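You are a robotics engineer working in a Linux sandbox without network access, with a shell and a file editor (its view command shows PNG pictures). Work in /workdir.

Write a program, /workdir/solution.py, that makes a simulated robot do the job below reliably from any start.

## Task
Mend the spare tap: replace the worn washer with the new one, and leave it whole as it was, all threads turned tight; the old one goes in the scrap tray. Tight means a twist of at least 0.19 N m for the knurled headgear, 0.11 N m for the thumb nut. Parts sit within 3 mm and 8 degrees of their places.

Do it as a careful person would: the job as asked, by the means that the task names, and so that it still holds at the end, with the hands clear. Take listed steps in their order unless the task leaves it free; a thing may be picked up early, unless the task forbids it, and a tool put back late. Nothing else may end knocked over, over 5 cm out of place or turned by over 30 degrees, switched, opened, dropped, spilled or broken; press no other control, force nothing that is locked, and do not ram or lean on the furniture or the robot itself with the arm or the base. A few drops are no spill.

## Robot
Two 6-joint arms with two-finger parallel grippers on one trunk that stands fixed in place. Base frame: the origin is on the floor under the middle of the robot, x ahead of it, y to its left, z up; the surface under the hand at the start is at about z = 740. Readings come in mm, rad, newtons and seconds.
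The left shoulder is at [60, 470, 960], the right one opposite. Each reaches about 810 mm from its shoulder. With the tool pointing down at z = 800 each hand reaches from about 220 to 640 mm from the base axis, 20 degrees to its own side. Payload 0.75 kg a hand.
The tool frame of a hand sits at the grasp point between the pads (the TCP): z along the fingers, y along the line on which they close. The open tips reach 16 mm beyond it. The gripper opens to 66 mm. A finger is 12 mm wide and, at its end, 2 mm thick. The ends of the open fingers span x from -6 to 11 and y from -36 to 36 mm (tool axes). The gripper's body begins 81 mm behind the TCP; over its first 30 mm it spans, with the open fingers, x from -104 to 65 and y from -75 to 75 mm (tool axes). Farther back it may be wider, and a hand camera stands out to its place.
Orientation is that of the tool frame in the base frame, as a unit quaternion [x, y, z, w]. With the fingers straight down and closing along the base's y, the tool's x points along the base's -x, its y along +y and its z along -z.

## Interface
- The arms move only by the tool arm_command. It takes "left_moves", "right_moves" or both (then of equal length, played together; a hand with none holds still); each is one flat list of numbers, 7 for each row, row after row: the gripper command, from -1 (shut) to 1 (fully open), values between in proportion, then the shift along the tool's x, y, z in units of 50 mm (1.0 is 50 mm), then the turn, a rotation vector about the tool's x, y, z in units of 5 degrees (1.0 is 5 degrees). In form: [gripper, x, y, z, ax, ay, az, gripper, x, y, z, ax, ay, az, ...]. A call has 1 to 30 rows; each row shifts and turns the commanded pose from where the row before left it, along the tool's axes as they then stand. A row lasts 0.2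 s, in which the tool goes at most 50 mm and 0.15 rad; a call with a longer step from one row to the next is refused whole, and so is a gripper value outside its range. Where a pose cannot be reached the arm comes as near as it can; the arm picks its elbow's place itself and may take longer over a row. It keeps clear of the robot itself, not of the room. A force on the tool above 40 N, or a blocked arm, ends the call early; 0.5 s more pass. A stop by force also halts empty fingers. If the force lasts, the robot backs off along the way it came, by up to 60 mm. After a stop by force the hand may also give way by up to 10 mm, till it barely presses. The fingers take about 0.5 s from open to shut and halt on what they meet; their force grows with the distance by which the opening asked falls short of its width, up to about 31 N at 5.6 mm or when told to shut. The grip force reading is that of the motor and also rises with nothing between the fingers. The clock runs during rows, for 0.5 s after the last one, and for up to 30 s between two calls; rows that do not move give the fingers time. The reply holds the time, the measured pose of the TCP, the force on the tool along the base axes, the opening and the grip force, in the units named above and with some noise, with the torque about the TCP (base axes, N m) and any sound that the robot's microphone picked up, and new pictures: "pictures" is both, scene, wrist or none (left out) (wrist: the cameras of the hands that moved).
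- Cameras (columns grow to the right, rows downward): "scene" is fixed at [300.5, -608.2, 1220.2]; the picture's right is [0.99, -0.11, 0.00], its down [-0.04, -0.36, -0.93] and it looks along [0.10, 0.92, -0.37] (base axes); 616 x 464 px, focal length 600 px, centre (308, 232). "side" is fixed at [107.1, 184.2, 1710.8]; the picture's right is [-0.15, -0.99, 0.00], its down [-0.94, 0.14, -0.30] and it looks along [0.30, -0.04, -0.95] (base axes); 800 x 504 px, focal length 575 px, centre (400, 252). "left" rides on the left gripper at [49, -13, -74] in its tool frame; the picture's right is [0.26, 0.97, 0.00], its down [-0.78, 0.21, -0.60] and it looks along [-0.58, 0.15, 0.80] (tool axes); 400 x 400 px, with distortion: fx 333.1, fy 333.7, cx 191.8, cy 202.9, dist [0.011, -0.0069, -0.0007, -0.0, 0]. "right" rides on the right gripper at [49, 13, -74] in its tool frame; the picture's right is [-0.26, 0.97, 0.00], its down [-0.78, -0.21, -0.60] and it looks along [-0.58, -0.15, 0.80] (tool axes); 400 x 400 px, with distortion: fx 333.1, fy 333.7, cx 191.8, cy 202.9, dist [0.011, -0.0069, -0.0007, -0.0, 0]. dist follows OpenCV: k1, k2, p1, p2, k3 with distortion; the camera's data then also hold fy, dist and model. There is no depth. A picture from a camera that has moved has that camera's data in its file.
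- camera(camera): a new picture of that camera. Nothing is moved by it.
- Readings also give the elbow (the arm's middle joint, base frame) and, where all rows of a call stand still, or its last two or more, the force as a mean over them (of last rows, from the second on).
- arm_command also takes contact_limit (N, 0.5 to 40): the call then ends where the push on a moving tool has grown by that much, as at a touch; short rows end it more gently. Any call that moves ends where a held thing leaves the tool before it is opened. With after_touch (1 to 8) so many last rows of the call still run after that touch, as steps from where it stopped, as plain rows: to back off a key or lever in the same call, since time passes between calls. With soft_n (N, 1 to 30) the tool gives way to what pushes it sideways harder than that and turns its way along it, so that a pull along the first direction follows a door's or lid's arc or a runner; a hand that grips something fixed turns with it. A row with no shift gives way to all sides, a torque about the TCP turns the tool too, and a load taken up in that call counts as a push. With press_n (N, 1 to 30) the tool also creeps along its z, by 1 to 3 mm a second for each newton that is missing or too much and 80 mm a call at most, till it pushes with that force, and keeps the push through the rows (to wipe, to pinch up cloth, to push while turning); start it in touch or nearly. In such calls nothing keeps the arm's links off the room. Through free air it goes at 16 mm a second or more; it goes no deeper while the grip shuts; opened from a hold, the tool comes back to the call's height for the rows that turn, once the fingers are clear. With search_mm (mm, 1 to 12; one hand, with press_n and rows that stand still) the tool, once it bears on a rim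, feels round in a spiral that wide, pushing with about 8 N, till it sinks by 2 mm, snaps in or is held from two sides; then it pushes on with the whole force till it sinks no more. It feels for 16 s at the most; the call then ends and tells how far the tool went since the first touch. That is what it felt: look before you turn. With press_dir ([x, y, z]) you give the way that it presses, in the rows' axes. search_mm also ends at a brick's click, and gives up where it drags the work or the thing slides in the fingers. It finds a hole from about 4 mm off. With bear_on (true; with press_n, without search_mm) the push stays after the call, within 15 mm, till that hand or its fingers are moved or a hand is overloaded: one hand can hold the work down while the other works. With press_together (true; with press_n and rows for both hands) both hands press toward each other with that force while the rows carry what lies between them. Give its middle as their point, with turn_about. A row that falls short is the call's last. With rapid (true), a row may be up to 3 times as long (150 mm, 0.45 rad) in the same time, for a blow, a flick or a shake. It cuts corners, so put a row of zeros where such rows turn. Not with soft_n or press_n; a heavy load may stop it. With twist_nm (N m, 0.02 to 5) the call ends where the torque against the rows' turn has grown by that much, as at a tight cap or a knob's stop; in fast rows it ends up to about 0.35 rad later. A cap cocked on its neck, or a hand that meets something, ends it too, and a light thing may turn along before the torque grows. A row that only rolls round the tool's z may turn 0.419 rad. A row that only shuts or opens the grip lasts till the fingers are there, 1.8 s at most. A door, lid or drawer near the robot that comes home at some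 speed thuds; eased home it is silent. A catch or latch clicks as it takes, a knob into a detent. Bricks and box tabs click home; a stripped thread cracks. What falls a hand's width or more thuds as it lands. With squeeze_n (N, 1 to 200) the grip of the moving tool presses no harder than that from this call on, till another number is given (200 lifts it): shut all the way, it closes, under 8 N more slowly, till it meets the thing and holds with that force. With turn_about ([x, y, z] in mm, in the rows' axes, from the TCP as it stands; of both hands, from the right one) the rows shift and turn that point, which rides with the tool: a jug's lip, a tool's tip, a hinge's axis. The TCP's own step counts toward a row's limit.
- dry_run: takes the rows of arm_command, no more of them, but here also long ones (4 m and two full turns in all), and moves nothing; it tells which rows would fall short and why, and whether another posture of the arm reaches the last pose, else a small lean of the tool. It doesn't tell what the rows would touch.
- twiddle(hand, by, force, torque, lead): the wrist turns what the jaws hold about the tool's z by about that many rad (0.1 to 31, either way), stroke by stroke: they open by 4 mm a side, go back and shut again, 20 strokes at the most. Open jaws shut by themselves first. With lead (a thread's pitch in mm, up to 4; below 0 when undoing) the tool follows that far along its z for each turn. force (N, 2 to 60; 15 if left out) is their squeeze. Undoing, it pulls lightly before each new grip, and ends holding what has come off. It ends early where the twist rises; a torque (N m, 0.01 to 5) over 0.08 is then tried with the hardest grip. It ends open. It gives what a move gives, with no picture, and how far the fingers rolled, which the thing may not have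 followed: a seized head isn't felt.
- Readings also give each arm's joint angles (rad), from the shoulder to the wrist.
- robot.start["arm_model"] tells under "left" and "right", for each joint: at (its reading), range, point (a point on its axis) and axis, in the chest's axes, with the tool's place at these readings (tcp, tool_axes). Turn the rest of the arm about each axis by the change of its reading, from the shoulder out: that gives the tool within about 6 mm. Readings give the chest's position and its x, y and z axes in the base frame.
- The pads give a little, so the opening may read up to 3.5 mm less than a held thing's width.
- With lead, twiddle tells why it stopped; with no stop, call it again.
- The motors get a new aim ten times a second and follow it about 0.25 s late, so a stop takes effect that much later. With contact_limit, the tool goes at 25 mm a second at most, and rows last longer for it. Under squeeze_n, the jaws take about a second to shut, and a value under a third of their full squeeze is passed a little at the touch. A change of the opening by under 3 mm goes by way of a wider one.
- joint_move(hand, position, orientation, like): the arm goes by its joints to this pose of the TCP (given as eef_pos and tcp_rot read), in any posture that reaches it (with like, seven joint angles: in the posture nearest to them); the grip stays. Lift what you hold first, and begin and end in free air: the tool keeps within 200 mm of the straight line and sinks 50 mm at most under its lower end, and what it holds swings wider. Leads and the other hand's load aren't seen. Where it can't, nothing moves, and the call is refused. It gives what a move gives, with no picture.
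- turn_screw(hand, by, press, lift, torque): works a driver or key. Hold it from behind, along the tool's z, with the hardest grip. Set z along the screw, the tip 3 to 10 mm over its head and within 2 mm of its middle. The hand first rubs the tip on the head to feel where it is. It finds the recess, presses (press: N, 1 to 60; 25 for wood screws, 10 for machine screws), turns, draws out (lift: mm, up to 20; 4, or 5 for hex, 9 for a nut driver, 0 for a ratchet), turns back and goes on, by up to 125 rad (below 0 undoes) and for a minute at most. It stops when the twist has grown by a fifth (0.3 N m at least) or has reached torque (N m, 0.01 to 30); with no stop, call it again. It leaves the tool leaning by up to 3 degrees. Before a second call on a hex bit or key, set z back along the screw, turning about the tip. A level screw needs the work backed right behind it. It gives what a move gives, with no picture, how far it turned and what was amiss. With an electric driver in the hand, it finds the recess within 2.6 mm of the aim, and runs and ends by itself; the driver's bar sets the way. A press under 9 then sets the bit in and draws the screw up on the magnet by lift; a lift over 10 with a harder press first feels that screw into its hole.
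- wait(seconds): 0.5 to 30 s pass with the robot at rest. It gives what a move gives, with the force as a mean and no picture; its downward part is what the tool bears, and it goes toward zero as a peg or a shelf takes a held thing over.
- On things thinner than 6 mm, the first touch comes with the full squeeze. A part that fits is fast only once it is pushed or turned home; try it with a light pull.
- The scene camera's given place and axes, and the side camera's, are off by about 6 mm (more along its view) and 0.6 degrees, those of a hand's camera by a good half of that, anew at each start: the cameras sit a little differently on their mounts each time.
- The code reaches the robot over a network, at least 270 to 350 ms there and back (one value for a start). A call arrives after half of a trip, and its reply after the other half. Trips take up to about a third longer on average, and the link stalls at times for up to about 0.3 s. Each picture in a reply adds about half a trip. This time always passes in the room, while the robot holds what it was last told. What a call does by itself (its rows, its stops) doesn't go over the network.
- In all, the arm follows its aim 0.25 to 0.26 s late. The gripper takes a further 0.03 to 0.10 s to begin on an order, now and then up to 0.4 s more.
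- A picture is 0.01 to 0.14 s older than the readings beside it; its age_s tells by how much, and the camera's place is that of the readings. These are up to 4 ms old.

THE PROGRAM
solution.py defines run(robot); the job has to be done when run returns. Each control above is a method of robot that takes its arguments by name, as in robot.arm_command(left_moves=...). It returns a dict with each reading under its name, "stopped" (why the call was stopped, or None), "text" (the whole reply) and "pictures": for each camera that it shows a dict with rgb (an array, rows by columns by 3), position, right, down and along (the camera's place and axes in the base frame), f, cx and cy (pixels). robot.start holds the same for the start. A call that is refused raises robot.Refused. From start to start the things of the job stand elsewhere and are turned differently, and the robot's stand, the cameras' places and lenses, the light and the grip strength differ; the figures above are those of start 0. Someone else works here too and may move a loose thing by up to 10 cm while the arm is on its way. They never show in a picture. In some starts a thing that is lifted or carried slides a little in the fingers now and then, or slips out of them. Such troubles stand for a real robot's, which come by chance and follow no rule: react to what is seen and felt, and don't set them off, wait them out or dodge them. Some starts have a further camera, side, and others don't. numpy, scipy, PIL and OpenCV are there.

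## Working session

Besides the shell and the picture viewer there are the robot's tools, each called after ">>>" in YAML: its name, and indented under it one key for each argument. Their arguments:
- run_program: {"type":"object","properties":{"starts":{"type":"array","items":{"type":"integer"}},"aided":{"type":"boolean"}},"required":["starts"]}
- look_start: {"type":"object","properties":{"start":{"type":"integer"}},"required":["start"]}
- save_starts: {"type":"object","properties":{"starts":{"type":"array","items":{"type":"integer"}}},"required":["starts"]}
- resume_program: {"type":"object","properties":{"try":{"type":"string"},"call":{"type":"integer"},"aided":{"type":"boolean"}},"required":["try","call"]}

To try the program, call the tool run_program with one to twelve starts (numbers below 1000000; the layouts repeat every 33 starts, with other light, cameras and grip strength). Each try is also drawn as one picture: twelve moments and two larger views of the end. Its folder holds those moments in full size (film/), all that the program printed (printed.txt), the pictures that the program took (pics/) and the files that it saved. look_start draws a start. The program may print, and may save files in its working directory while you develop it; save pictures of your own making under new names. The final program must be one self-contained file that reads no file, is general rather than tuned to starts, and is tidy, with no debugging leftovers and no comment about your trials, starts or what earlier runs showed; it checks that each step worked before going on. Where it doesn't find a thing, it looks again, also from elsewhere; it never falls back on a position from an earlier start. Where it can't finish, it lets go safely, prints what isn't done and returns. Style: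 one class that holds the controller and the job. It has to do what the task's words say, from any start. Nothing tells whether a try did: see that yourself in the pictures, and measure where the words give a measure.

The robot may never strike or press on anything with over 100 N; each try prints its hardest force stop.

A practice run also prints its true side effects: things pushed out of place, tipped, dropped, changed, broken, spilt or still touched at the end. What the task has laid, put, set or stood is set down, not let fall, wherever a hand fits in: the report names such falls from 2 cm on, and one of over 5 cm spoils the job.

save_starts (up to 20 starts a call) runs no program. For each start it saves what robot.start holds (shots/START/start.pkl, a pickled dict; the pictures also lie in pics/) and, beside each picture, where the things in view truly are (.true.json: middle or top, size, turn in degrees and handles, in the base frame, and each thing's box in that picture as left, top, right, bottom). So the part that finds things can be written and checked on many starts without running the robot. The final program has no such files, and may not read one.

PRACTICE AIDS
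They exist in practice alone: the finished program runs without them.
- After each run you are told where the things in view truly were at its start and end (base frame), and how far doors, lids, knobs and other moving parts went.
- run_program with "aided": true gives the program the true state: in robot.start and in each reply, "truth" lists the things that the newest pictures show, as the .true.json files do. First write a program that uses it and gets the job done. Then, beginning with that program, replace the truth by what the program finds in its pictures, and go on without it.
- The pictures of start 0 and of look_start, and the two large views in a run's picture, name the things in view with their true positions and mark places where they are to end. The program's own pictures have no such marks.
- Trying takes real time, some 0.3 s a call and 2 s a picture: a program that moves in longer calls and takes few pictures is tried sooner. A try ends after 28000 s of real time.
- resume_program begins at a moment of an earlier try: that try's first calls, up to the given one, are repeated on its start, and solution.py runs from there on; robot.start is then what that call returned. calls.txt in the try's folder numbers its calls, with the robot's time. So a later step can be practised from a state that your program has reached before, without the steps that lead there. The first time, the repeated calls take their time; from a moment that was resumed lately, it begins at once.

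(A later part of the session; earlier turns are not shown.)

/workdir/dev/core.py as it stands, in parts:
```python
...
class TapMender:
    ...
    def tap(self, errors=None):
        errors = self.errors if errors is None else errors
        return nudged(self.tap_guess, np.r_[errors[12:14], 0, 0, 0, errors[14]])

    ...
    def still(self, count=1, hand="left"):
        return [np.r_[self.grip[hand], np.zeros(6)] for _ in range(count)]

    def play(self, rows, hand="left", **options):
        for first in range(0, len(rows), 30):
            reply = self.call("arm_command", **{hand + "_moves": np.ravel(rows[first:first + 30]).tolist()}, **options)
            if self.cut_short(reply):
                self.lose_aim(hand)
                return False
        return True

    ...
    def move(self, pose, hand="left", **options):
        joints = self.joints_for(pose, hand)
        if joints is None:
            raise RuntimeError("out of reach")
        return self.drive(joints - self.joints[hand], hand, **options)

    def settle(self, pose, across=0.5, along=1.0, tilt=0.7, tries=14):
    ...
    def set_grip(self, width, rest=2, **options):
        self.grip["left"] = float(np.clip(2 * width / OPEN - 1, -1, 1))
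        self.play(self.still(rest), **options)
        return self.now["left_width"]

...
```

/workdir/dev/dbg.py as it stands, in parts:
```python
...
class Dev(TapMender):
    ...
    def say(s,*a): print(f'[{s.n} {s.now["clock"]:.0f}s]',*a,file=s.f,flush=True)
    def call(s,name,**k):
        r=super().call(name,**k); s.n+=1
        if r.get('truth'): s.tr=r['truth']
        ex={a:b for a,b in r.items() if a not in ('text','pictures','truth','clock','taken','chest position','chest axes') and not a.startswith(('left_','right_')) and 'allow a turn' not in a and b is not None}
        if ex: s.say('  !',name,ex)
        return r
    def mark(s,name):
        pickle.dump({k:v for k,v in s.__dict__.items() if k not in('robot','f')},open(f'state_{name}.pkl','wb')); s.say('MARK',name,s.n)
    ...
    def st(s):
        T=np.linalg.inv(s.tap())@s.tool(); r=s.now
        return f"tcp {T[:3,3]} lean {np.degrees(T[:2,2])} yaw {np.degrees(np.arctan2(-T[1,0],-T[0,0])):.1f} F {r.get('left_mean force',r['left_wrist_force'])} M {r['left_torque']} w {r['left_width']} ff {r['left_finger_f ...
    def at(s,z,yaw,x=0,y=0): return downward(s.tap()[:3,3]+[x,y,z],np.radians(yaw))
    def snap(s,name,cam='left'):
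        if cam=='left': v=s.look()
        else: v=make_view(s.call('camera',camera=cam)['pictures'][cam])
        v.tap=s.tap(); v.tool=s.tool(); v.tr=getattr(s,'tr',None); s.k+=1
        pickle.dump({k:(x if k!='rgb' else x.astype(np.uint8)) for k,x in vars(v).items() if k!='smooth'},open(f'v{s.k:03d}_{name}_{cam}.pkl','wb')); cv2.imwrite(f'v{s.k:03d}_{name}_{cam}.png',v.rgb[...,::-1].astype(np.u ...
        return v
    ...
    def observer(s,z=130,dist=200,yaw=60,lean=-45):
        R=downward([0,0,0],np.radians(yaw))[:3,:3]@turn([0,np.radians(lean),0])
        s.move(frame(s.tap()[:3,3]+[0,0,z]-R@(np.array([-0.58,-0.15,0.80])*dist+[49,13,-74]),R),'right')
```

View /workdir/tmp/a.png

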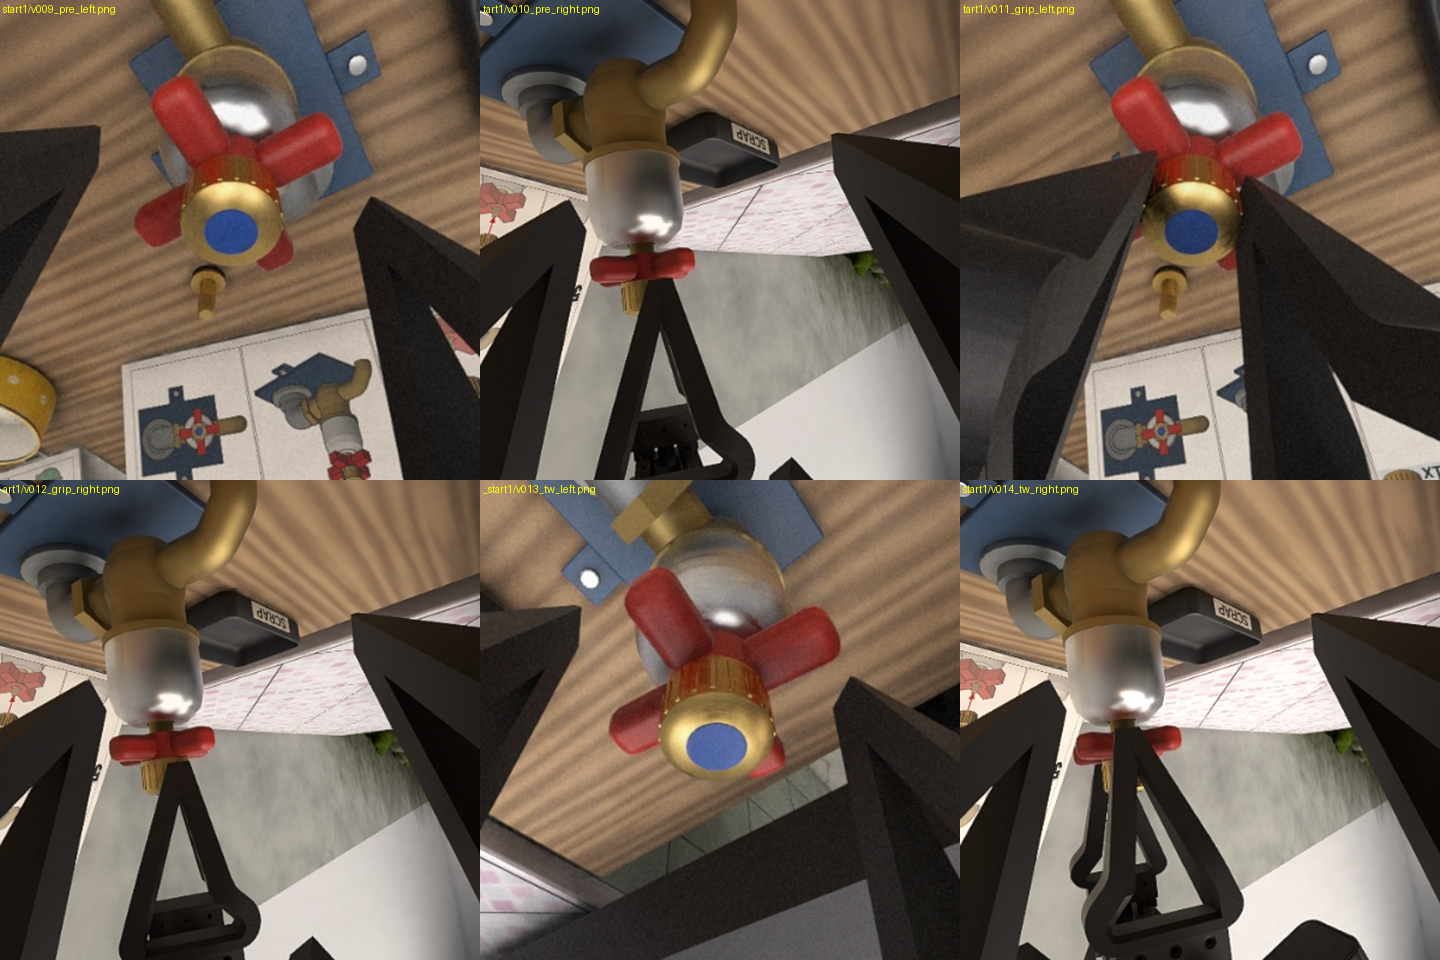

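```bash
cd /workdir && ls && cat dev/core.py
```

```text
dev
pics
runs
shots
solution.py
start0
tmp
tools
from types import SimpleNamespace

import cv2
import numpy as np
from scipy import ndimage
from scipy.optimize import least_squares
from scipy.spatial.transform import Rotation

BENCH = 740.0
UP = np.array([0.0, 0.0, 1.0])
OPEN = 66.0
MOVING = [0, 1, 3, 4, 5, 6]
SAG = np.array([0, -8, 1.5, 8, -2, -3]) / 1000
PLAY = np.array([4, 10, 6, 1, 1, 3]) / 1000


def turn(vector):
    return cv2.Rodrigues(np.asarray(vector, float))[0]


def turn_of(matrix):
    return Rotation.from_matrix(matrix).as_rotvec()


def frame(position=(0, 0, 0), axes=np.eye(3)):
    pose = np.eye(4)
    pose[:3, :3], pose[:3, 3] = axes, position
    return pose


def carry(pose, points):
    return np.asarray(points, float) @ pose[:3, :3].T + pose[:3, 3]


def nudged(pose, step):
    return frame(pose[:3, 3] + step[:3], turn(step[3:]) @ pose[:3, :3])


def gap(pose, other):
    return np.r_[pose[:3, 3] - other[:3, 3], turn_of(pose[:3, :3] @ other[:3, :3].T)]


def square(axes):
    u, _, vt = np.linalg.svd(np.array(axes, float).T)
    return u @ vt


def downward(position, yaw):
    return frame(position, turn(UP * yaw) @ np.diag([-1.0, 1.0, -1.0]))


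def raised(pose, height):
    return frame(UP * height) @ pose


def wrap(angle, period=2 * np.pi):
    return (angle + period / 2) % period - period / 2


def make_view(picture):
    rgb = np.asarray(picture["rgb"], np.float32)
    pose = frame(picture["position"], square([picture[k] for k in ("right", "down", "along")]))
    return SimpleNamespace(
        rgb=rgb, smooth=cv2.GaussianBlur(rgb, (0, 0), 0.7), given=pose, pose=pose,
        focal=np.array([picture["f"], picture.get("fy", picture["f"])]),
        centre=np.array([picture["cx"], picture["cy"]]),
        dist=np.array(picture.get("dist", np.zeros(5)), float))


def project(view, points, pose=None):
    pose = view.pose if pose is None else pose
    local = (np.asarray(points, float) - pose[:3, 3]) @ pose[:3, :3]
    depth = np.maximum(local[..., 2], 1.0)
    x, y = np.clip(local[..., 0] / depth, -2, 2), np.clip(local[..., 1] / depth, -2, 2)
    k1, k2, p1, p2, k3 = view.dist
    r = x * x + y * y
    gain = 1 + r * (k1 + r * (k2 + r * k3))
    bent = [x * gain + 2 * p1 * x * y + p2 * (r + 2 * x * x), y * gain + p1 * (r + 2 * y * y) + 2 * p2 * x * y]
    return np.stack(bent, -1) * view.focal + view.centre


def on_level(view, pixels, height):
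    pixels = np.asarray(pixels, float)
    flat = cv2.undistortPoints(((pixels - view.centre) / view.focal).reshape(-1, 1, 2), np.eye(3), view.dist)
    rays = np.c_[flat.reshape(-1, 2), np.ones(len(flat))] @ view.pose[:3, :3].T
    points = view.pose[:3, 3] + rays * ((height - view.pose[2, 3]) / rays[:, 2:])
    return points.reshape(pixels.shape[:-1] + (3,))


def colours(view, pixels):
    where = [pixels[..., 1], pixels[..., 0]]
    return [ndimage.map_coordinates(view.smooth[..., c], where, order=1, mode="nearest") for c in range(3)]


def inside(view, pixels, margin=2):
    return ((pixels > margin) & (pixels < np.array(view.rgb.shape[1::-1]) - 1 - margin)).all(-1)


def find_edges(view, pose, points, tangents, reach, judge):
    """Looks across each piece of outline (its inside lies on the left of the tangent, seen from the camera)."""
    pixels = project(view, points, pose)
    along = project(view, points + 0.1 * tangents, pose) - pixels
    normals = along[:, ::-1] * [-1, 1] / (np.linalg.norm(along, axis=1, keepdims=True) + 1e-9)
    steps = np.arange(-reach - 3, reach + 3.01, 0.5)
    track = pixels[:, None] + normals[:, None] * steps[:, None]
    signal, inner, outer = judge(*colours(view, track))
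    drop = np.roll(signal, 1, 1) - np.roll(signal, -1, 1)
    valid = np.roll(inner, 5, 1) & np.roll(outer, -5, 1) & inside(view, track, 4)
    valid &= (drop >= np.roll(drop, 1, 1)) & (drop >= np.roll(drop, -1, 1))
    valid[:, :6] = valid[:, -6:] = False
    best = np.where(valid, drop, 0).argmax(1).clip(1, len(steps) - 2)
    rows = np.arange(len(best))
    before, peak, after = (drop[rows, best + i] for i in (-1, 0, 1))
    shift = steps[best] + 0.25 * np.clip((before - after) / (before - 2 * peak + after - 1e-9), -2, 2)
    found = valid[rows, best] & (peak > 6)
    return SimpleNamespace(points=points[found], pixels=(pixels + normals * shift[:, None])[found],
                           normals=normals[found], found=found)


def misfit(view, pose, edges):
    return ((project(view, edges.points, pose) - edges.pixels) * edges.normals).sum(1)


def joined(parts):
    return SimpleNamespace(**{k: np.concatenate([getattr(p, k) for p in parts]) for k in vars(parts[0])})


def line(start, end, count, trim=0.08):
    start, end = np.array(start, float), np.array(end, float)
    points = start + (end - start) * np.linspace(trim, 1 - trim, count)[:, None]
    return points, np.tile((end - start) / np.linalg.norm(end - start), (count, 1))


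def ring(centre, radius, count):
    angles = np.arange(count) * 2 * np.pi / count
    spokes = np.c_[np.cos(angles), np.sin(angles), np.zeros(count)]
    return np.array(centre) + radius * spokes, np.cross(UP, spokes)


def outline(pieces):
    return [np.vstack(column) for column in zip(*pieces)]


def is_blue(r, g, b):
    return (b > 1.25 * r) & (b > 1.08 * g)


def is_wood(r, g, b):
    return (r > 1.15 * b) & (r < 2.2 * b) & (g > 0.65 * r)


def plate_edges(view, camera, reach, with_dot):
    """Edges of the blue base plate, its lugs, its screws and the nut's blue dot; camera is in the tap's frame."""
    sides = []
    for x0, x1, y0, y1, top, skip in ((-30, 95, -44.9, 44.9, 5, None), (18, 42, 45, 67, 3.1, 0), (18, 42, -67, -45, 3.1, 2)):
        corners = np.array([[x0, y0], [x1, y0], [x1, y1], [x0, y1], [x0, y0]], float)
        for i in range(4):
            a, b = corners[i:i + 2]
            facing = (camera[:2, 3] - a) @ [b[1] - a[1], a[0] - b[0]] > 0
            height = 1.9 if facing else top
            if i != skip:
                sides.append(line([*a, height], [*b, height], int(np.linalg.norm(b - a) / 3.3)))
    screws = [ring((30, y, 6.4), 4.45, 12) for y in (-57, 57)]
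    parts = [find_edges(view, camera, *outline(sides), reach, lambda r, g, b: (b - r, is_blue(r, g, b), is_wood(r, g, b))),
             find_edges(view, camera, *outline(screws), reach, lambda r, g, b: (r, r > 90, is_blue(r, g, b)))]
    if with_dot:
        parts.append(find_edges(view, camera, *ring((0, 0, 153), 6, 24), reach,
                                lambda r, g, b: (b - r, is_blue(r, g, b), r > 1.05 * b)))
    return joined(parts)


def finger_outline(width):
    pieces = []
    for side in (-1, 1):
        path = np.array([[12.5, 10.4, -4.7], [8.45, 2, 15.3], [8.45, 0, 15.3], [-1.5, 0, 15.3], [-8.3, 1.8, -4.7]])
        path[:, 1] = side * (path[:, 1] + width / 2)
        for i in (0, 2, 3):
            pieces.append(line(*path[i:i + 2][::side], 10, 0.15))
    return outline(pieces)


def finger_edges(view, camera, width, reach):
    def judge(r, g, b):
        light = np.maximum(r, b)
        return -light, light < 70, light > 85
    return find_edges(view, camera, *finger_outline(width), reach, judge)


def fit_camera(view, guess, measure, reaches, doubt):
    """Moves a camera pose until a known outline lies on the edges in its picture."""
    pose = guess
    for reach in reaches:
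        edges = measure(pose, reach)
        if len(edges.points) < 15:
            return None
        def residuals(x):
            return np.r_[misfit(view, nudged(guess, x * doubt), edges) * 6 / reach, x]
        pose = nudged(guess, least_squares(residuals, gap(pose, guess) / doubt, loss="soft_l1").x * doubt)
    errors = misfit(view, pose, edges)
    good = abs(errors) < 0.8
    edges = SimpleNamespace(points=edges.points[good], pixels=edges.pixels[good], normals=edges.normals[good])
    slopes = np.array([misfit(view, nudged(pose, step), edges) - errors[good] for step in np.diag(doubt * 1e-3)]).T
    slopes /= doubt * 1e-3
    return SimpleNamespace(pose=pose, count=int(good.sum()), share=good.mean(), information=slopes.T @ slopes / 0.3 ** 2,
                           pull=slopes.T @ errors[good] / 0.3 ** 2, edges=edges)


def weighed(fit, scatter):
    """The fitted pose and a matrix that turns a departure from it into standard deviations."""
    information = fit.information + np.diag(1e-6 / scatter ** 2)
    weight = np.linalg.inv(np.linalg.inv(information) + np.diag(scatter ** 2))
    return nudged(fit.pose, -np.linalg.solve(information + np.diag(1e-4 / scatter ** 2), fit.pull)), np.linalg.cholesky((weight + weight.T) / 2).T


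class TapMender:
    def __init__(self, robot):
        self.robot = robot
        self.now = robot.start
        self.chain, self.joints, self.aim, self.slack, self.grip = {}, {}, {}, {}, {}
        for hand, model in robot.start["arm_model"].items():
            chest = frame(robot.start["chest position"], square(robot.start["chest axes"]))
            axes = np.array(model["axis"])[MOVING] @ chest[:3, :3].T
            self.chain[hand] = SimpleNamespace(
                at=np.array(model["at"])[MOVING], limits=np.array(model["range"])[MOVING],
                points=carry(chest, np.array(model["point"])[MOVING]),
                axes=axes / np.linalg.norm(axes, axis=1, keepdims=True),
                tool=chest @ frame(model["tcp"], square(model["tool_axes"])))
            self.grip[hand] = 1.0
        self.take_in(robot.start)
        for hand in self.chain:
            self.aim[hand], self.slack[hand] = self.joints[hand].copy(), -np.clip(SAG, -PLAY, PLAY)
        self.errors = np.zeros(15)
        self.tap_guess = np.eye(4)
        self.tap_sights, self.finger_sights = [], []
        self.shift = np.zeros(3)

    # ---- kinematics

    def forward(self, joints, hand="left"):
        chain = self.chain[hand]
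        pose, axes, points = np.eye(4), [], []
        for axis, point, angle in zip(chain.axes, chain.points, joints - chain.at):
            axes.append(pose[:3, :3] @ axis)
            points.append(carry(pose, point))
            spin = turn(axis * angle)
            pose = pose @ frame(point - spin @ point, spin)
        pose = pose @ chain.tool
        return pose, np.vstack([np.cross(axes, pose[:3, 3] - points).T, np.transpose(axes)])

    def inverse(self, pose, seed, hand="left"):
        joints = np.array(seed, float)
        for _ in range(60):
            reached, jacobian = self.forward(joints, hand)
            step = np.linalg.lstsq(jacobian, gap(pose, reached), rcond=None)[0]
            joints += step * min(1, 0.3 / (abs(step).max() + 1e-12))
            if abs(step).max() < 1e-6:
                joints[5] = wrap(joints[5])
                return joints
        return None

    def take_in(self, reply):
        self.now = reply
        for hand in self.chain:
            pose = frame(reply[hand + "_eef_pos"], Rotation.from_quat(reply[hand + "_tcp_rot"]).as_matrix())
            read = np.array(reply[hand + "_joint angles"])[MOVING]
            solved = self.inverse(pose, read, hand)
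            self.joints[hand] = read if solved is None or abs(solved - read).max() > 0.02 else solved

    def true_tool(self, joints, errors):
        return raised(self.forward(joints + np.r_[0, errors[:5]])[0], errors[5])

    def tool(self):
        return frame(self.shift) @ self.true_tool(self.joints["left"], self.errors)

    def joints_for(self, pose, hand="left"):
        if hand != "left":
            return self.inverse(pose, self.joints[hand], hand)
        offsets = np.r_[0, self.errors[:5]]
        joints = self.inverse(raised(frame(-self.shift) @ pose, -self.errors[5]), self.joints[hand] + offsets)
        return None if joints is None else joints - offsets

    def tap(self, errors=None):
        errors = self.errors if errors is None else errors
        return nudged(self.tap_guess, np.r_[errors[12:14], 0, 0, 0, errors[14]])

    def mounted(self, view, errors):
        return nudged(view.mount, errors[6:12])

    def camera_pose(self, view, errors):
        return self.true_tool(view.joints, errors) @ self.mounted(view, errors)

    # ---- motion

    def call(self, name, **arguments):
        reply = getattr(self.robot, name)(**arguments)
        if "left_eef_pos" in reply:
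            self.take_in(reply)
        return reply

    def rows_to(self, aim, hand, speed):
        start = self.aim[hand]
        first, last = self.forward(start, hand)[0], self.forward(aim, hand)[0]
        way = last[:3, 3] - first[:3, 3]
        count = int(np.ceil(max(np.linalg.norm(way) / (speed * 0.2), abs(aim - start).sum() / 0.135, 1e-6)))
        rows, here = [], first
        for share in np.arange(1, count + 1) / count:
            there = frame(first[:3, 3] + way * share, self.forward(start + (aim - start) * share, hand)[0][:3, :3])
            step = np.linalg.inv(here) @ there
            rows.append(np.r_[self.grip[hand], step[:3, 3] / 50, np.degrees(turn_of(step[:3, :3])) / 5])
            here = there
        return rows

    def still(self, count=1, hand="left"):
        return [np.r_[self.grip[hand], np.zeros(6)] for _ in range(count)]

    def play(self, rows, hand="left", **options):
        for first in range(0, len(rows), 30):
            reply = self.call("arm_command", **{hand + "_moves": np.ravel(rows[first:first + 30]).tolist()}, **options)
            if self.cut_short(reply):
                self.lose_aim(hand)
                return False
        return True

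    @staticmethod
    def cut_short(reply):
        return bool(reply["stopped"]) or any("out of reach" in key for key in reply)

    def lose_aim(self, hand="left"):
        self.aim[hand], self.slack[hand] = self.joints[hand] + SAG, np.zeros(6)

    def drive(self, change, hand="left", speed=150.0, rest=0, shake=False, **options):
        before = self.joints[hand].copy()
        lean = np.clip(change / 0.003, -1, 1)
        wanted = np.where(abs(change) > 0.0012, PLAY * lean, self.slack[hand] * 0.5)
        extra = change + wanted - self.slack[hand]
        aim = self.aim[hand] + extra
        rows = self.rows_to(aim + np.r_[np.zeros(5), 0.04 * shake], hand, speed)
        if shake:
            rows.append(np.r_[self.grip[hand], np.zeros(5), -np.degrees(0.04) / 5 * (1 if hand == "right" else self.roll_sign)])
        if not self.play(rows + self.still(rest, hand), hand, **options):
            return False
        self.aim[hand] = aim
        self.slack[hand] = np.clip(self.slack[hand] + extra - (self.joints[hand] - before), -PLAY, PLAY)
        return True

    @property
    def roll_sign(self):
        chain = self.chain["left"]
        return np.sign(chain.axes[5] @ chain.tool[:3, 2])

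    def move(self, pose, hand="left", **options):
        joints = self.joints_for(pose, hand)
        if joints is None:
            raise RuntimeError("out of reach")
        return self.drive(joints - self.joints[hand], hand, **options)

    def settle(self, pose, across=0.5, along=1.0, tilt=0.7, tries=14):
        for attempt in range(tries):
            miss = gap(pose, self.tool())
            if np.hypot(*miss[:2]) < across and abs(miss[2]) < along and np.degrees(np.linalg.norm(miss[3:])) < tilt:
                return attempt
            jacobian = self.forward(self.joints["left"])[1]
            weights = 1 / np.r_[across, across, along, np.radians([tilt] * 3)]
            effort = 1 / np.array([0.004, 0.004, 0.004, 0.012, 0.012, 0.012]) * min(1, 1.5 / np.linalg.norm(miss * weights))
            change = np.linalg.lstsq(np.vstack([jacobian * weights[:, None], np.diag(effort)]), np.r_[miss * weights, np.zeros(6)], rcond=None)[0]
            self.drive(change, speed=60, shake=True)
        return -1

    def set_grip(self, width, rest=2, **options):
        self.grip["left"] = float(np.clip(2 * width / OPEN - 1, -1, 1))
        self.play(self.still(rest), **options)
        return self.now["left_width"]

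    # ---- calibration

    def look(self):
        view = make_view(self.call("camera", camera="left")["pictures"]["left"])
        view.joints, view.width = self.joints["left"].copy(), self.now["left_width"]
        view.mount = np.linalg.inv(self.forward(view.joints)[0]) @ view.given
        view.pose = frame(self.shift) @ self.camera_pose(view, self.errors)
        return view

    def sight_fingers(self, view):
        doubt = np.r_[4, 4, 4, np.radians([0.3] * 3)]
        fit = fit_camera(view, self.mounted(view, self.errors), lambda pose, reach: finger_edges(view, pose, view.width, reach),
                         (8, 3, 2) if self.finger_sights else (35, 20, 8, 3, 2), doubt)
        if fit and fit.count > 40:
            self.finger_sights.append((SimpleNamespace(mount=view.mount), *weighed(fit, np.r_[0.3, 0.3, 0.3, np.radians([0.5] * 3)])))
        return fit

    def sight_tap(self, view, with_dot=False, reaches=(6, 3, 2)):
        doubt = np.r_[10, 10, 10, np.radians([3] * 3)] * reaches[0] / 30
        fit = fit_camera(view, np.linalg.inv(self.tap()) @ view.pose,
                         lambda pose, reach: plate_edges(view, pose, reach, with_dot), reaches, doubt)
        if fit and fit.count > 50 and fit.share > 0.8:
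            self.tap_sights.append((SimpleNamespace(joints=view.joints, mount=view.mount),
                                    *weighed(fit, np.r_[0.3, 0.3, 0.3, np.radians([0.06] * 3)])))
        return fit

    def calibrate(self):
        doubt = np.r_[np.radians([1, 1, 3, 2, 3]), 10, 4, 4, 4, np.radians([0.3] * 3), 30, 30, 0.3]
        def residuals(x):
            errors = x * doubt
            to_tap = np.linalg.inv(self.tap(errors))
            return np.concatenate(
                [x] + [scale @ gap(to_tap @ self.camera_pose(view, errors), pose) for view, pose, scale in self.tap_sights]
                + [scale @ gap(self.mounted(view, errors), pose) for view, pose, scale in self.finger_sights])
        result = least_squares(residuals, self.errors / doubt, loss="soft_l1", f_scale=2, max_nfev=15)
        self.errors = result.x * doubt
        return result.fun[15:]
```

```bash
cd /workdir && cat dev/dbg.py && cat solution.py && ls runs runs/011_start1 && cat tools/mont.py tools/grid.py tools/plot.py
```

```text
import sys, pickle, os, time
from core import *
import core
np.set_printoptions(precision=2, suppress=True, linewidth=200)
class Dev(TapMender):
    def __init__(s,robot,state=None):
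        s.f=open('log.txt','w'); s.n=0; s.k=0
        if state:
            d=pickle.load(open(state,'rb')); s.__dict__.update(d); s.robot=robot; s.resumed=True
        else: super().__init__(robot)
    def say(s,*a): print(f'[{s.n} {s.now["clock"]:.0f}s]',*a,file=s.f,flush=True)
    def call(s,name,**k):
        r=super().call(name,**k); s.n+=1
        if r.get('truth'): s.tr=r['truth']
        ex={a:b for a,b in r.items() if a not in ('text','pictures','truth','clock','taken','chest position','chest axes') and not a.startswith(('left_','right_')) and 'allow a turn' not in a and b is not None}
        if ex: s.say('  !',name,ex)
        return r
    def mark(s,name):
        pickle.dump({k:v for k,v in s.__dict__.items() if k not in('robot','f')},open(f'state_{name}.pkl','wb')); s.say('MARK',name,s.n)
    def truth(s,name,cam=None):
        if cam: s.call('camera',camera=cam)
        for t in getattr(s,'tr',None) or s.robot.start['truth']:
            if t['name']==name: return t
    def tt(s,name,cam=None):
        t=s.truth(name,cam); return t and (name,t['centre'],t['yaw'],t['tilt'],t['foot_top_z'],t['size'])
    def st(s):
        T=np.linalg.inv(s.tap())@s.tool(); r=s.now
        return f"tcp {T[:3,3]} lean {np.degrees(T[:2,2])} yaw {np.degrees(np.arctan2(-T[1,0],-T[0,0])):.1f} F {r.get('left_mean force',r['left_wrist_force'])} M {r['left_torque']} w {r['left_width']} ff {r['left_finger_force']}"
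    def at(s,z,yaw,x=0,y=0): return downward(s.tap()[:3,3]+[x,y,z],np.radians(yaw))
    def snap(s,name,cam='left'):
        if cam=='left': v=s.look()
        else: v=make_view(s.call('camera',camera=cam)['pictures'][cam])
        v.tap=s.tap(); v.tool=s.tool(); v.tr=getattr(s,'tr',None); s.k+=1
        pickle.dump({k:(x if k!='rgb' else x.astype(np.uint8)) for k,x in vars(v).items() if k!='smooth'},open(f'v{s.k:03d}_{name}_{cam}.pkl','wb')); cv2.imwrite(f'v{s.k:03d}_{name}_{cam}.png',v.rgb[...,::-1].astype(np.uint8))
        return v
    def aided_calib(s):
        c=s.truth('thumb nut')['centre']; s.tap_guess=frame([c[0],c[1],BENCH])
        s.move(downward([287,-200,1100],0),'right')
        s.move(s.at(270,-20))
        for i,(yaw,off,z) in enumerate(((0,30,230),(0,90,140),(0,70,260),(60,20,220),(-60,70,200),(-120,20,220),(-90,110,170),(-45,0,195))):
            if z<190 or s.tool()[2,3]<BENCH+180: 
                s.move(raised(s.at(z,yaw)@frame([off,0,0]),max(0,200-z))) if z<190 else s.move(raised(s.tool(),70))
            s.move(s.at(z,yaw)@frame([off,0,0]),rest=2); v=s.snap('cal')
            a=s.sight_fingers(v); b=s.sight_tap(v,True,(30,18,10,5,3,2) if i<3 else (10,5,3,2)); r=s.calibrate()
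            s.say('cal',a and a.count,b and (b.count,round(b.share,2)),np.degrees(s.errors[:5]),s.errors[5:9],np.degrees(s.errors[9:12]),s.errors[12:14],np.degrees(s.errors[14:]),'rms',np.sqrt(np.mean(r**2)).round(2))
    def observer(s,z=130,dist=200,yaw=60,lean=-45):
        R=downward([0,0,0],np.radians(yaw))[:3,:3]@turn([0,np.radians(lean),0])
        s.move(frame(s.tap()[:3,3]+[0,0,z]-R@(np.array([-0.58,-0.15,0.80])*dist+[49,13,-74]),R),'right')
import sys; sys.path.insert(0,'/workdir/dev')
from dbg import *
def run(robot):
    e=Dev(robot); e.aided_calib(); e.mark('cal')
    for z,yaw in ((200,-45),(175,-45),(200,0),(180,-60),(155,-45)):
        e.move(e.at(z,yaw)); e.say('moved',e.st()); n=e.settle(e.at(z,yaw)); e.say('settled',n,e.st())
    e.observer(); e.snap('pre'); e.snap('pre','right'); e.mark('atnut')
    e.set_grip(0,3); e.say(e.st()); e.snap('grip'); e.snap('grip','right'); e.mark('gripnut')
    r=e.call('twiddle',hand='left',by=-12.0,force=20,lead=-1.5); e.say(r['text']); e.say(e.st()); e.snap('tw'); e.snap('tw','right'); e.say(e.tt('thumb nut'))
runs:
002_start1
004_start0
005_start0
006_start1
006_start2
007_start1
007_start4
007_start6
008_start1
009_start0
010_start1
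011_start1

runs/011_start1:
calls.txt
film
film.png
log.txt
pics
printed.txt
solution.py
state_atnut.pkl
state_cal.pkl
state_gripnut.pkl
v001_cal_left.pkl
v001_cal_left.png
v002_cal_left.pkl
v002_cal_left.png
v003_cal_left.pkl
v003_cal_left.png
v004_cal_left.pkl
v004_cal_left.png
v005_cal_left.pkl
v005_cal_left.png
v006_cal_left.pkl
v006_cal_left.png
v007_cal_left.pkl
v007_cal_left.png
v008_cal_left.pkl
v008_cal_left.png
v009_pre_left.pkl
v009_pre_left.png
v010_pre_right.pkl
v010_pre_right.png
v011_grip_left.pkl
v011_grip_left.png
v012_grip_right.pkl
v012_grip_right.png
v013_tw_left.pkl
v013_tw_left.png
v014_tw_right.pkl
v014_tw_right.png
import sys
from PIL import Image, ImageDraw
def mont(files,out,cols,scale=1.0,labels=None):
    ims=[Image.open(f).convert('RGB') if isinstance(f,str) else f for f in files]
    ims=[i.resize((int(i.width*scale),int(i.height*scale)),Image.LANCZOS) for i in ims]
    w=max(i.width for i in ims);h=max(i.height for i in ims)
    rows=(len(ims)+cols-1)//cols
    M=Image.new('RGB',(w*cols,h*rows))
    for k,i in enumerate(ims):
        M.paste(i,((k%cols)*w,(k//cols)*h))
        if labels: ImageDraw.Draw(M).text(((k%cols)*w+3,(k//cols)*h+3),str(labels[k]),fill=(255,255,0))
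    M.save(out)
if __name__=='__main__':
    out=sys.argv[1];cols=int(sys.argv[2]);sc=float(sys.argv[3]);fs=sys.argv[4:]
    mont(fs,out,cols,sc,[f.replace('/pics','')[-24:] for f in fs])
import sys
from PIL import Image, ImageDraw
def grid(f,box,sc):
    im=Image.open(f).convert('RGB').crop(box); im=im.resize((im.width*sc,im.height*sc),Image.BICUBIC)
    d=ImageDraw.Draw(im)
    for x in range((box[0]//20+1)*20,box[2],20):
        X=(x-box[0]+.5)*sc; d.line([(X,0),(X,8)],fill=(255,255,0)); d.text((X+2,8),str(x),fill=(255,255,0))
        for y in range((box[1]//20+1)*20,box[3],20):
            Y=(y-box[1]+.5)*sc; d.ellipse([X-1,Y-1,X+1,Y+1],fill=(0,255,0))
    for y in range((box[1]//20+1)*20,box[3],20):
        Y=(y-box[1]+.5)*sc; d.line([(0,Y),(8,Y)],fill=(255,255,0)); d.text((10,Y-5),str(y),fill=(255,255,0))
    return im
import numpy as np, cv2
COL=[(255,0,0),(0,0,255),(0,150,0),(200,120,0),(150,0,200),(0,160,160),(90,90,90)]
def plot(series,title='',w=480,h=300,line=True):
    im=np.full((h,w,3),255,np.uint8)
    xs=np.concatenate([np.asarray(s[0],float) for s in series]); ys=np.concatenate([np.asarray(s[1],float) for s in series])
    x0,x1,y0,y1=xs.min(),xs.max()+1e-9,ys.min(),ys.max()+1e-9
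    f=lambda x,y:(int(45+(x-x0)/(x1-x0)*(w-55)),int(h-20-(y-y0)/(y1-y0)*(h-40)))
    for t in np.linspace(0,1,5):
        y=y0+t*(y1-y0); cv2.line(im,f(x0,y),f(x1,y),(225,225,225)); cv2.putText(im,f'{y:.3g}',(0,f(x0,y)[1]+4),0,.38,(0,0,0))
        x=x0+t*(x1-x0); cv2.putText(im,f'{x:.3g}',(f(x,y0)[0]-15,h-4),0,.38,(0,0,0))
    for k,(x,y) in enumerate(series):
        P=[f(a,b) for a,b in zip(x,y)]
        for i,p in enumerate(P):
            cv2.circle(im,p,2,COL[k%7],-1)
            if i and line: cv2.line(im,P[i-1],p,COL[k%7])
    cv2.putText(im,title,(50,14),0,.45,(0,0,0)); return im
def save(ims,cols,f='/workdir/tmp/a.png'):
    while len(ims)%cols: ims.append(np.zeros_like(ims[0]))
    cv2.imwrite(f,np.vstack([np.hstack(ims[i:i+cols]) for i in range(0,len(ims),cols)])[...,::-1])
```

```bash
cd /workdir && cat runs/011_start1/log.txt | tail -40 && python tools/mont.py tmp/a.png 3 1.3 runs/011_start1/v009*.png runs/011_start1/v011*.png runs/011_start1/v013*.png runs/011_start1/v010*.png runs/011_start1/v012*.png runs/011_start1/v014*.png
```

```text
[22 44s] MARK cal 22
[23 46s] moved tcp [  1.75  -1.04 203.33] lean [ 0.09 -0.12] yaw -45.2 F [-6.4, 7.4, -2.1] M [-0.01, -0.03, -0.02] w 66.0 ff 0.0
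[27 51s] settled 4 tcp [  0.16   0.37 199.16] lean [-0.28  0.43] yaw -45.3 F [3.3, -3.7, 2.2] M [-0.01, 0.13, 0.11] w 66.0 ff 0.0
[28 53s] moved tcp [  0.14   0.15 174.36] lean [-0.1   0.07] yaw -45.7 F [1.0, -2.5, 3.9] M [0.11, 0.01, 0.12] w 66.0 ff 0.0
[28 53s] settled 0 tcp [  0.14   0.15 174.36] lean [-0.1   0.07] yaw -45.7 F [1.0, -2.5, 3.9] M [0.11, 0.01, 0.12] w 66.0 ff 0.0
[29 55s] moved tcp [ -1.45   1.09 194.15] lean [-0.48  0.37] yaw -1.1 F [-0.6, 1.2, -4.2] M [-0.1, -0.02, -0.03] w 66.0 ff 0.0
[30 56s] settled 1 tcp [  0.36  -0.03 199.54] lean [-0.02  0.12] yaw 0.1 F [-0.6, -0.6, -4.9] M [-0.02, -0.02, 0.09] w 66.0 ff 0.0
[31 59s] moved tcp [  1.96  -2.28 186.23] lean [ 0.72 -0.69] yaw -60.1 F [1.4, -1.1, 2.3] M [0.0, 0.1, 0.07] w 66.0 ff 0.0
[33 62s] settled 2 tcp [ -0.04  -0.44 179.15] lean [-0.1  -0.04] yaw -60.5 F [3.4, -4.2, 2.0] M [0.05, 0.06, 0.07] w 66.0 ff 0.0
[34 63s] moved tcp [ -0.25  -0.57 155.08] lean [-0.22  0.11] yaw -46.1 F [0.9, -1.9, 2.8] M [0.02, 0.08, -0.06] w 66.0 ff 0.0
[48 81s] settled -1 tcp [ -1.04   1.34 154.09] lean [-0.17  0.2 ] yaw -45.3 F [2.6, -4.0, -0.9] M [-0.1, -0.01, 0.08] w 66.0 ff 0.2
[51 88s] MARK atnut 51
[52 91s] tcp [ -1.44   1.64 154.49] lean [-0.17  0.2 ] yaw -45.6 F [2.23, -3.73, -0.27] M [0.03, 0.05, 0.08] w 21.8 ff 33.1
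[54 91s] MARK gripnut 54
[55 176s]   ! twiddle {'fingers rolled': -1.745, 'strokes': 5}
[55 176s] clock: 176.2
left_eef_pos: [335.9, 97.9, 883.6]
left_tcp_rot: [0.875, -0.484, -0.005, 0.014]
left_wrist_force: [1.2, 2.3, -0.4]
left_mean force: [-0.35, 1.43, 1.1]
left_torque: [0.02, -0.02, -0.39]
left_width: 66.0
left_finger_force: 0.0
left_joint angles: [0.92, 0.463, 0.0, 1.515, 0.031, 1.162, 3.037]
left_elbow: [173.1, 321.0, 1201.9]
right_eef_pos: [264.0, 19.9, 879.5]
right_tcp_rot: [-0.469, 0.797, 0.188, 0.331]
right_wrist_force: [0.2, 0.0, 0.6]
right_mean force: [-0.11, -0.2, 0.35]
right_torque: [-0.04, -0.01, 0.01]
right_width: 66.0
right_finger_force: 0.0
right_joint angles: [1.222, 0.374, 0.0, 1.909, -0.946, 0.148, 1.049]
right_elbow: [116.1, -315.2, 1218.0]
chest position: [0.0, -0.1, 960.0]
chest axes: [[1.0, 0.0, 0.0], [0.0, 1.0, 0.0], [0.0, 0.0, 1.0]]
fingers rolled: -1.745
strokes: 5
[55 176s] tcp [  1.25  -0.37 141.98] lean [-0.64  0.08] yaw 124.9 F [-0.35, 1.43, 1.1] M [0.02, -0.02, -0.39] w 66.0 ff 0.0
[57 176s] ('thumb nut', [336.0, 100.0, 885.0], 0.0, 0, [877.0, 893.0], [23.0, 23.0, 16.0])
```

View /workdir/tmp/a.png

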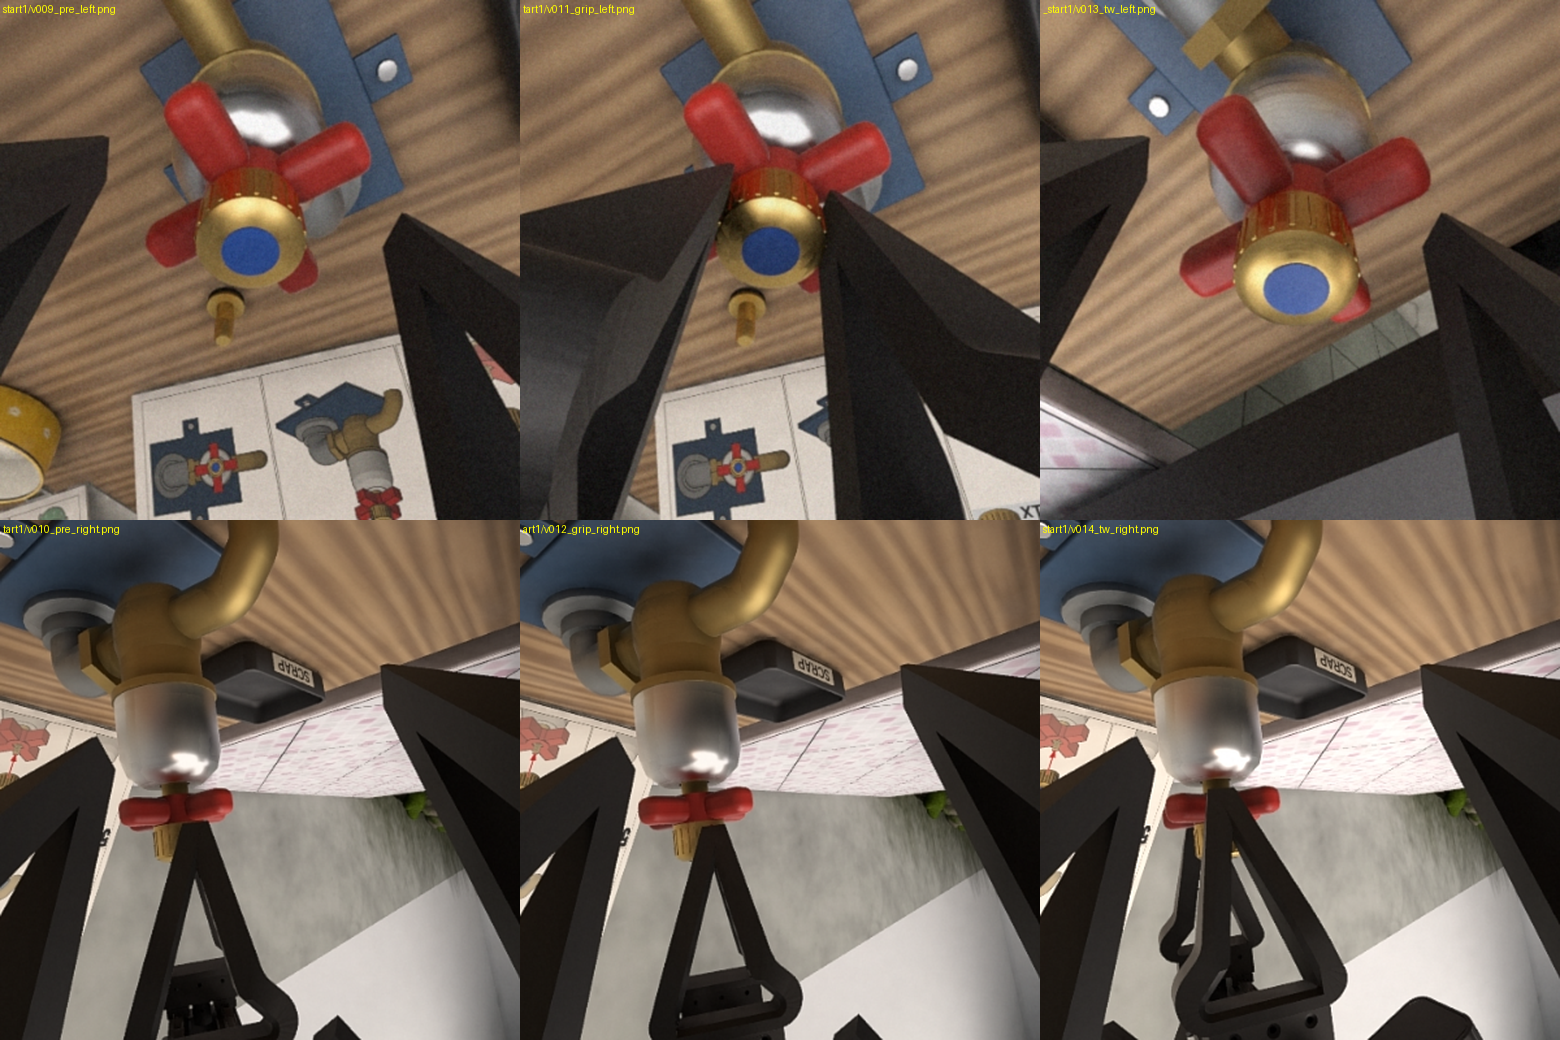

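View /workdir/start0/pics/000_scene.png

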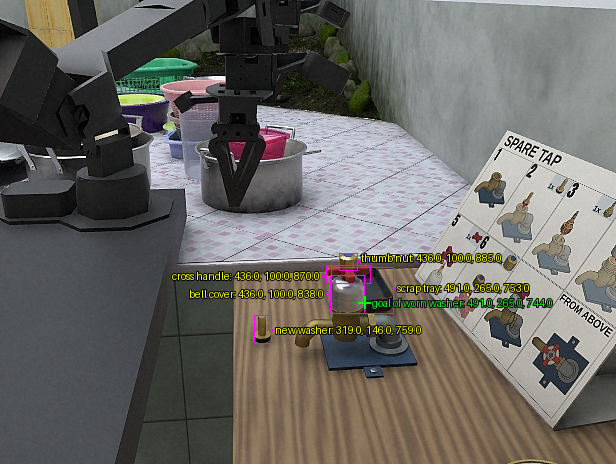

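```bash
cd /workdir && cat >> dev/dbg.py <<'E'
    def parts(s,names=('thumb nut','cross handle','bell cover','knurled headgear','worn washer','new washer'),cam='right'):
        s.call('camera',camera=cam); c=s.tap()[:3,3]
        return ' | '.join(f"{t['name']} {np.array(t['centre'])-c} y{t['yaw']} t{t['tilt']} z{np.array(t['foot_top_z'])-740}" for n in names for t in s.tr if t['name']==n)
    def roll(s,deg,step=20,rest=0,**o):
        """positive = counter-clockwise from above"""
        n=int(np.ceil(abs(deg)/step)); rows=[np.r_[s.grip['left'],0,0,0,0,0,-deg/n/5] for _ in range(n)]
        ok=s.play(rows+s.still(rest),**o)
        if ok: s.aim['left'][5]+=np.radians(-deg)*s.roll_sign
        return ok
E
cat > solution.py <<'E'
import sys; sys.path.insert(0,'/workdir/dev')
from dbg import *
def run(robot):
    e=Dev(robot,'/workdir/runs/011_start1/state_cal.pkl')
    e.observer(); e.say(e.parts()); e.say('sign',e.roll_sign)
    e.move(e.at(190,-200)); e.say(e.settle(e.at(190,-200)),e.st())
    e.move(e.at(158,-200)); e.say(e.settle(e.at(158,-200),tries=5),e.st())
    e.mark('atnut')
    e.set_grip(0,3); e.say(e.st()); e.snap('grip'); e.snap('grip','right')
    for d in (3,3,3,3,3,5,10,30,60,90,90):
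        e.roll(d,rest=2); e.say(d,e.st())
        if d>=10: e.say(e.parts())
    e.snap('rolled'); e.snap('rolled','right')
    e.mark('s1')
E
```

```text
(no output)
```

>>> resume_program:
  try: "011_start1"
  call: 22
  aided: true

```text
start 1: the program ran to its end; ended at 85 s after 26 calls; force stops 0; side effects: tp nut is still touched; picture: runs/012_start1/film.png
truly, at the start (base frame, mm): new washer middle [454.0, 12.0, 759.0], turned 89.0 degrees; bell cover middle [336.0, 100.0, 838.0], turned -90.0 degrees; cross handle middle [336.0, 100.0, 870.0], turned -90.0 degrees; thumb nut middle [336.0, 100.0, 885.0], turned -90.0 degrees; scrap top [391.0, 265.0, 744.0], turned -88.0 degrees; scrap tray middle [391.0, 265.0, 753.0], turned -88.0 degrees; red tin middle [291.0, -235.0, 763.0], turned 0.0 degrees; yellow tin middle [471.0, -235.0, 763.0], turned 0.0 degrees; tap leaflet middle [633.0, 81.0, 873.0], turned -101.0 degrees
truly, at the end (base frame, mm): new washer middle [454.0, 12.0, 759.0], turned 89.0 degrees; bell cover middle [336.0, 100.0, 838.0], turned -90.0 degrees; cross handle middle [336.0, 100.0, 870.0], turned -90.0 degrees; knurled headgear middle [336.0, 100.0, 848.0], turned -90.0 degrees; thumb nut middle [336.0, 100.0, 885.0], turned -152.0 degrees; scrap top [391.0, 265.0, 744.0], turned -88.0 degrees; scrap tray middle [391.0, 265.0, 753.0], turned -88.0 degrees; red tin middle [291.0, -235.0, 763.0], turned 0.0 degrees; tap leaflet middle [633.0, 81.0, 873.0], turned -101.0 degrees; yellow tin middle [471.0, -235.0, 763.0], turned 0.0 degrees; rice rack middle [331.0, -375.0, 755.0], turned -90.0 degrees
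```

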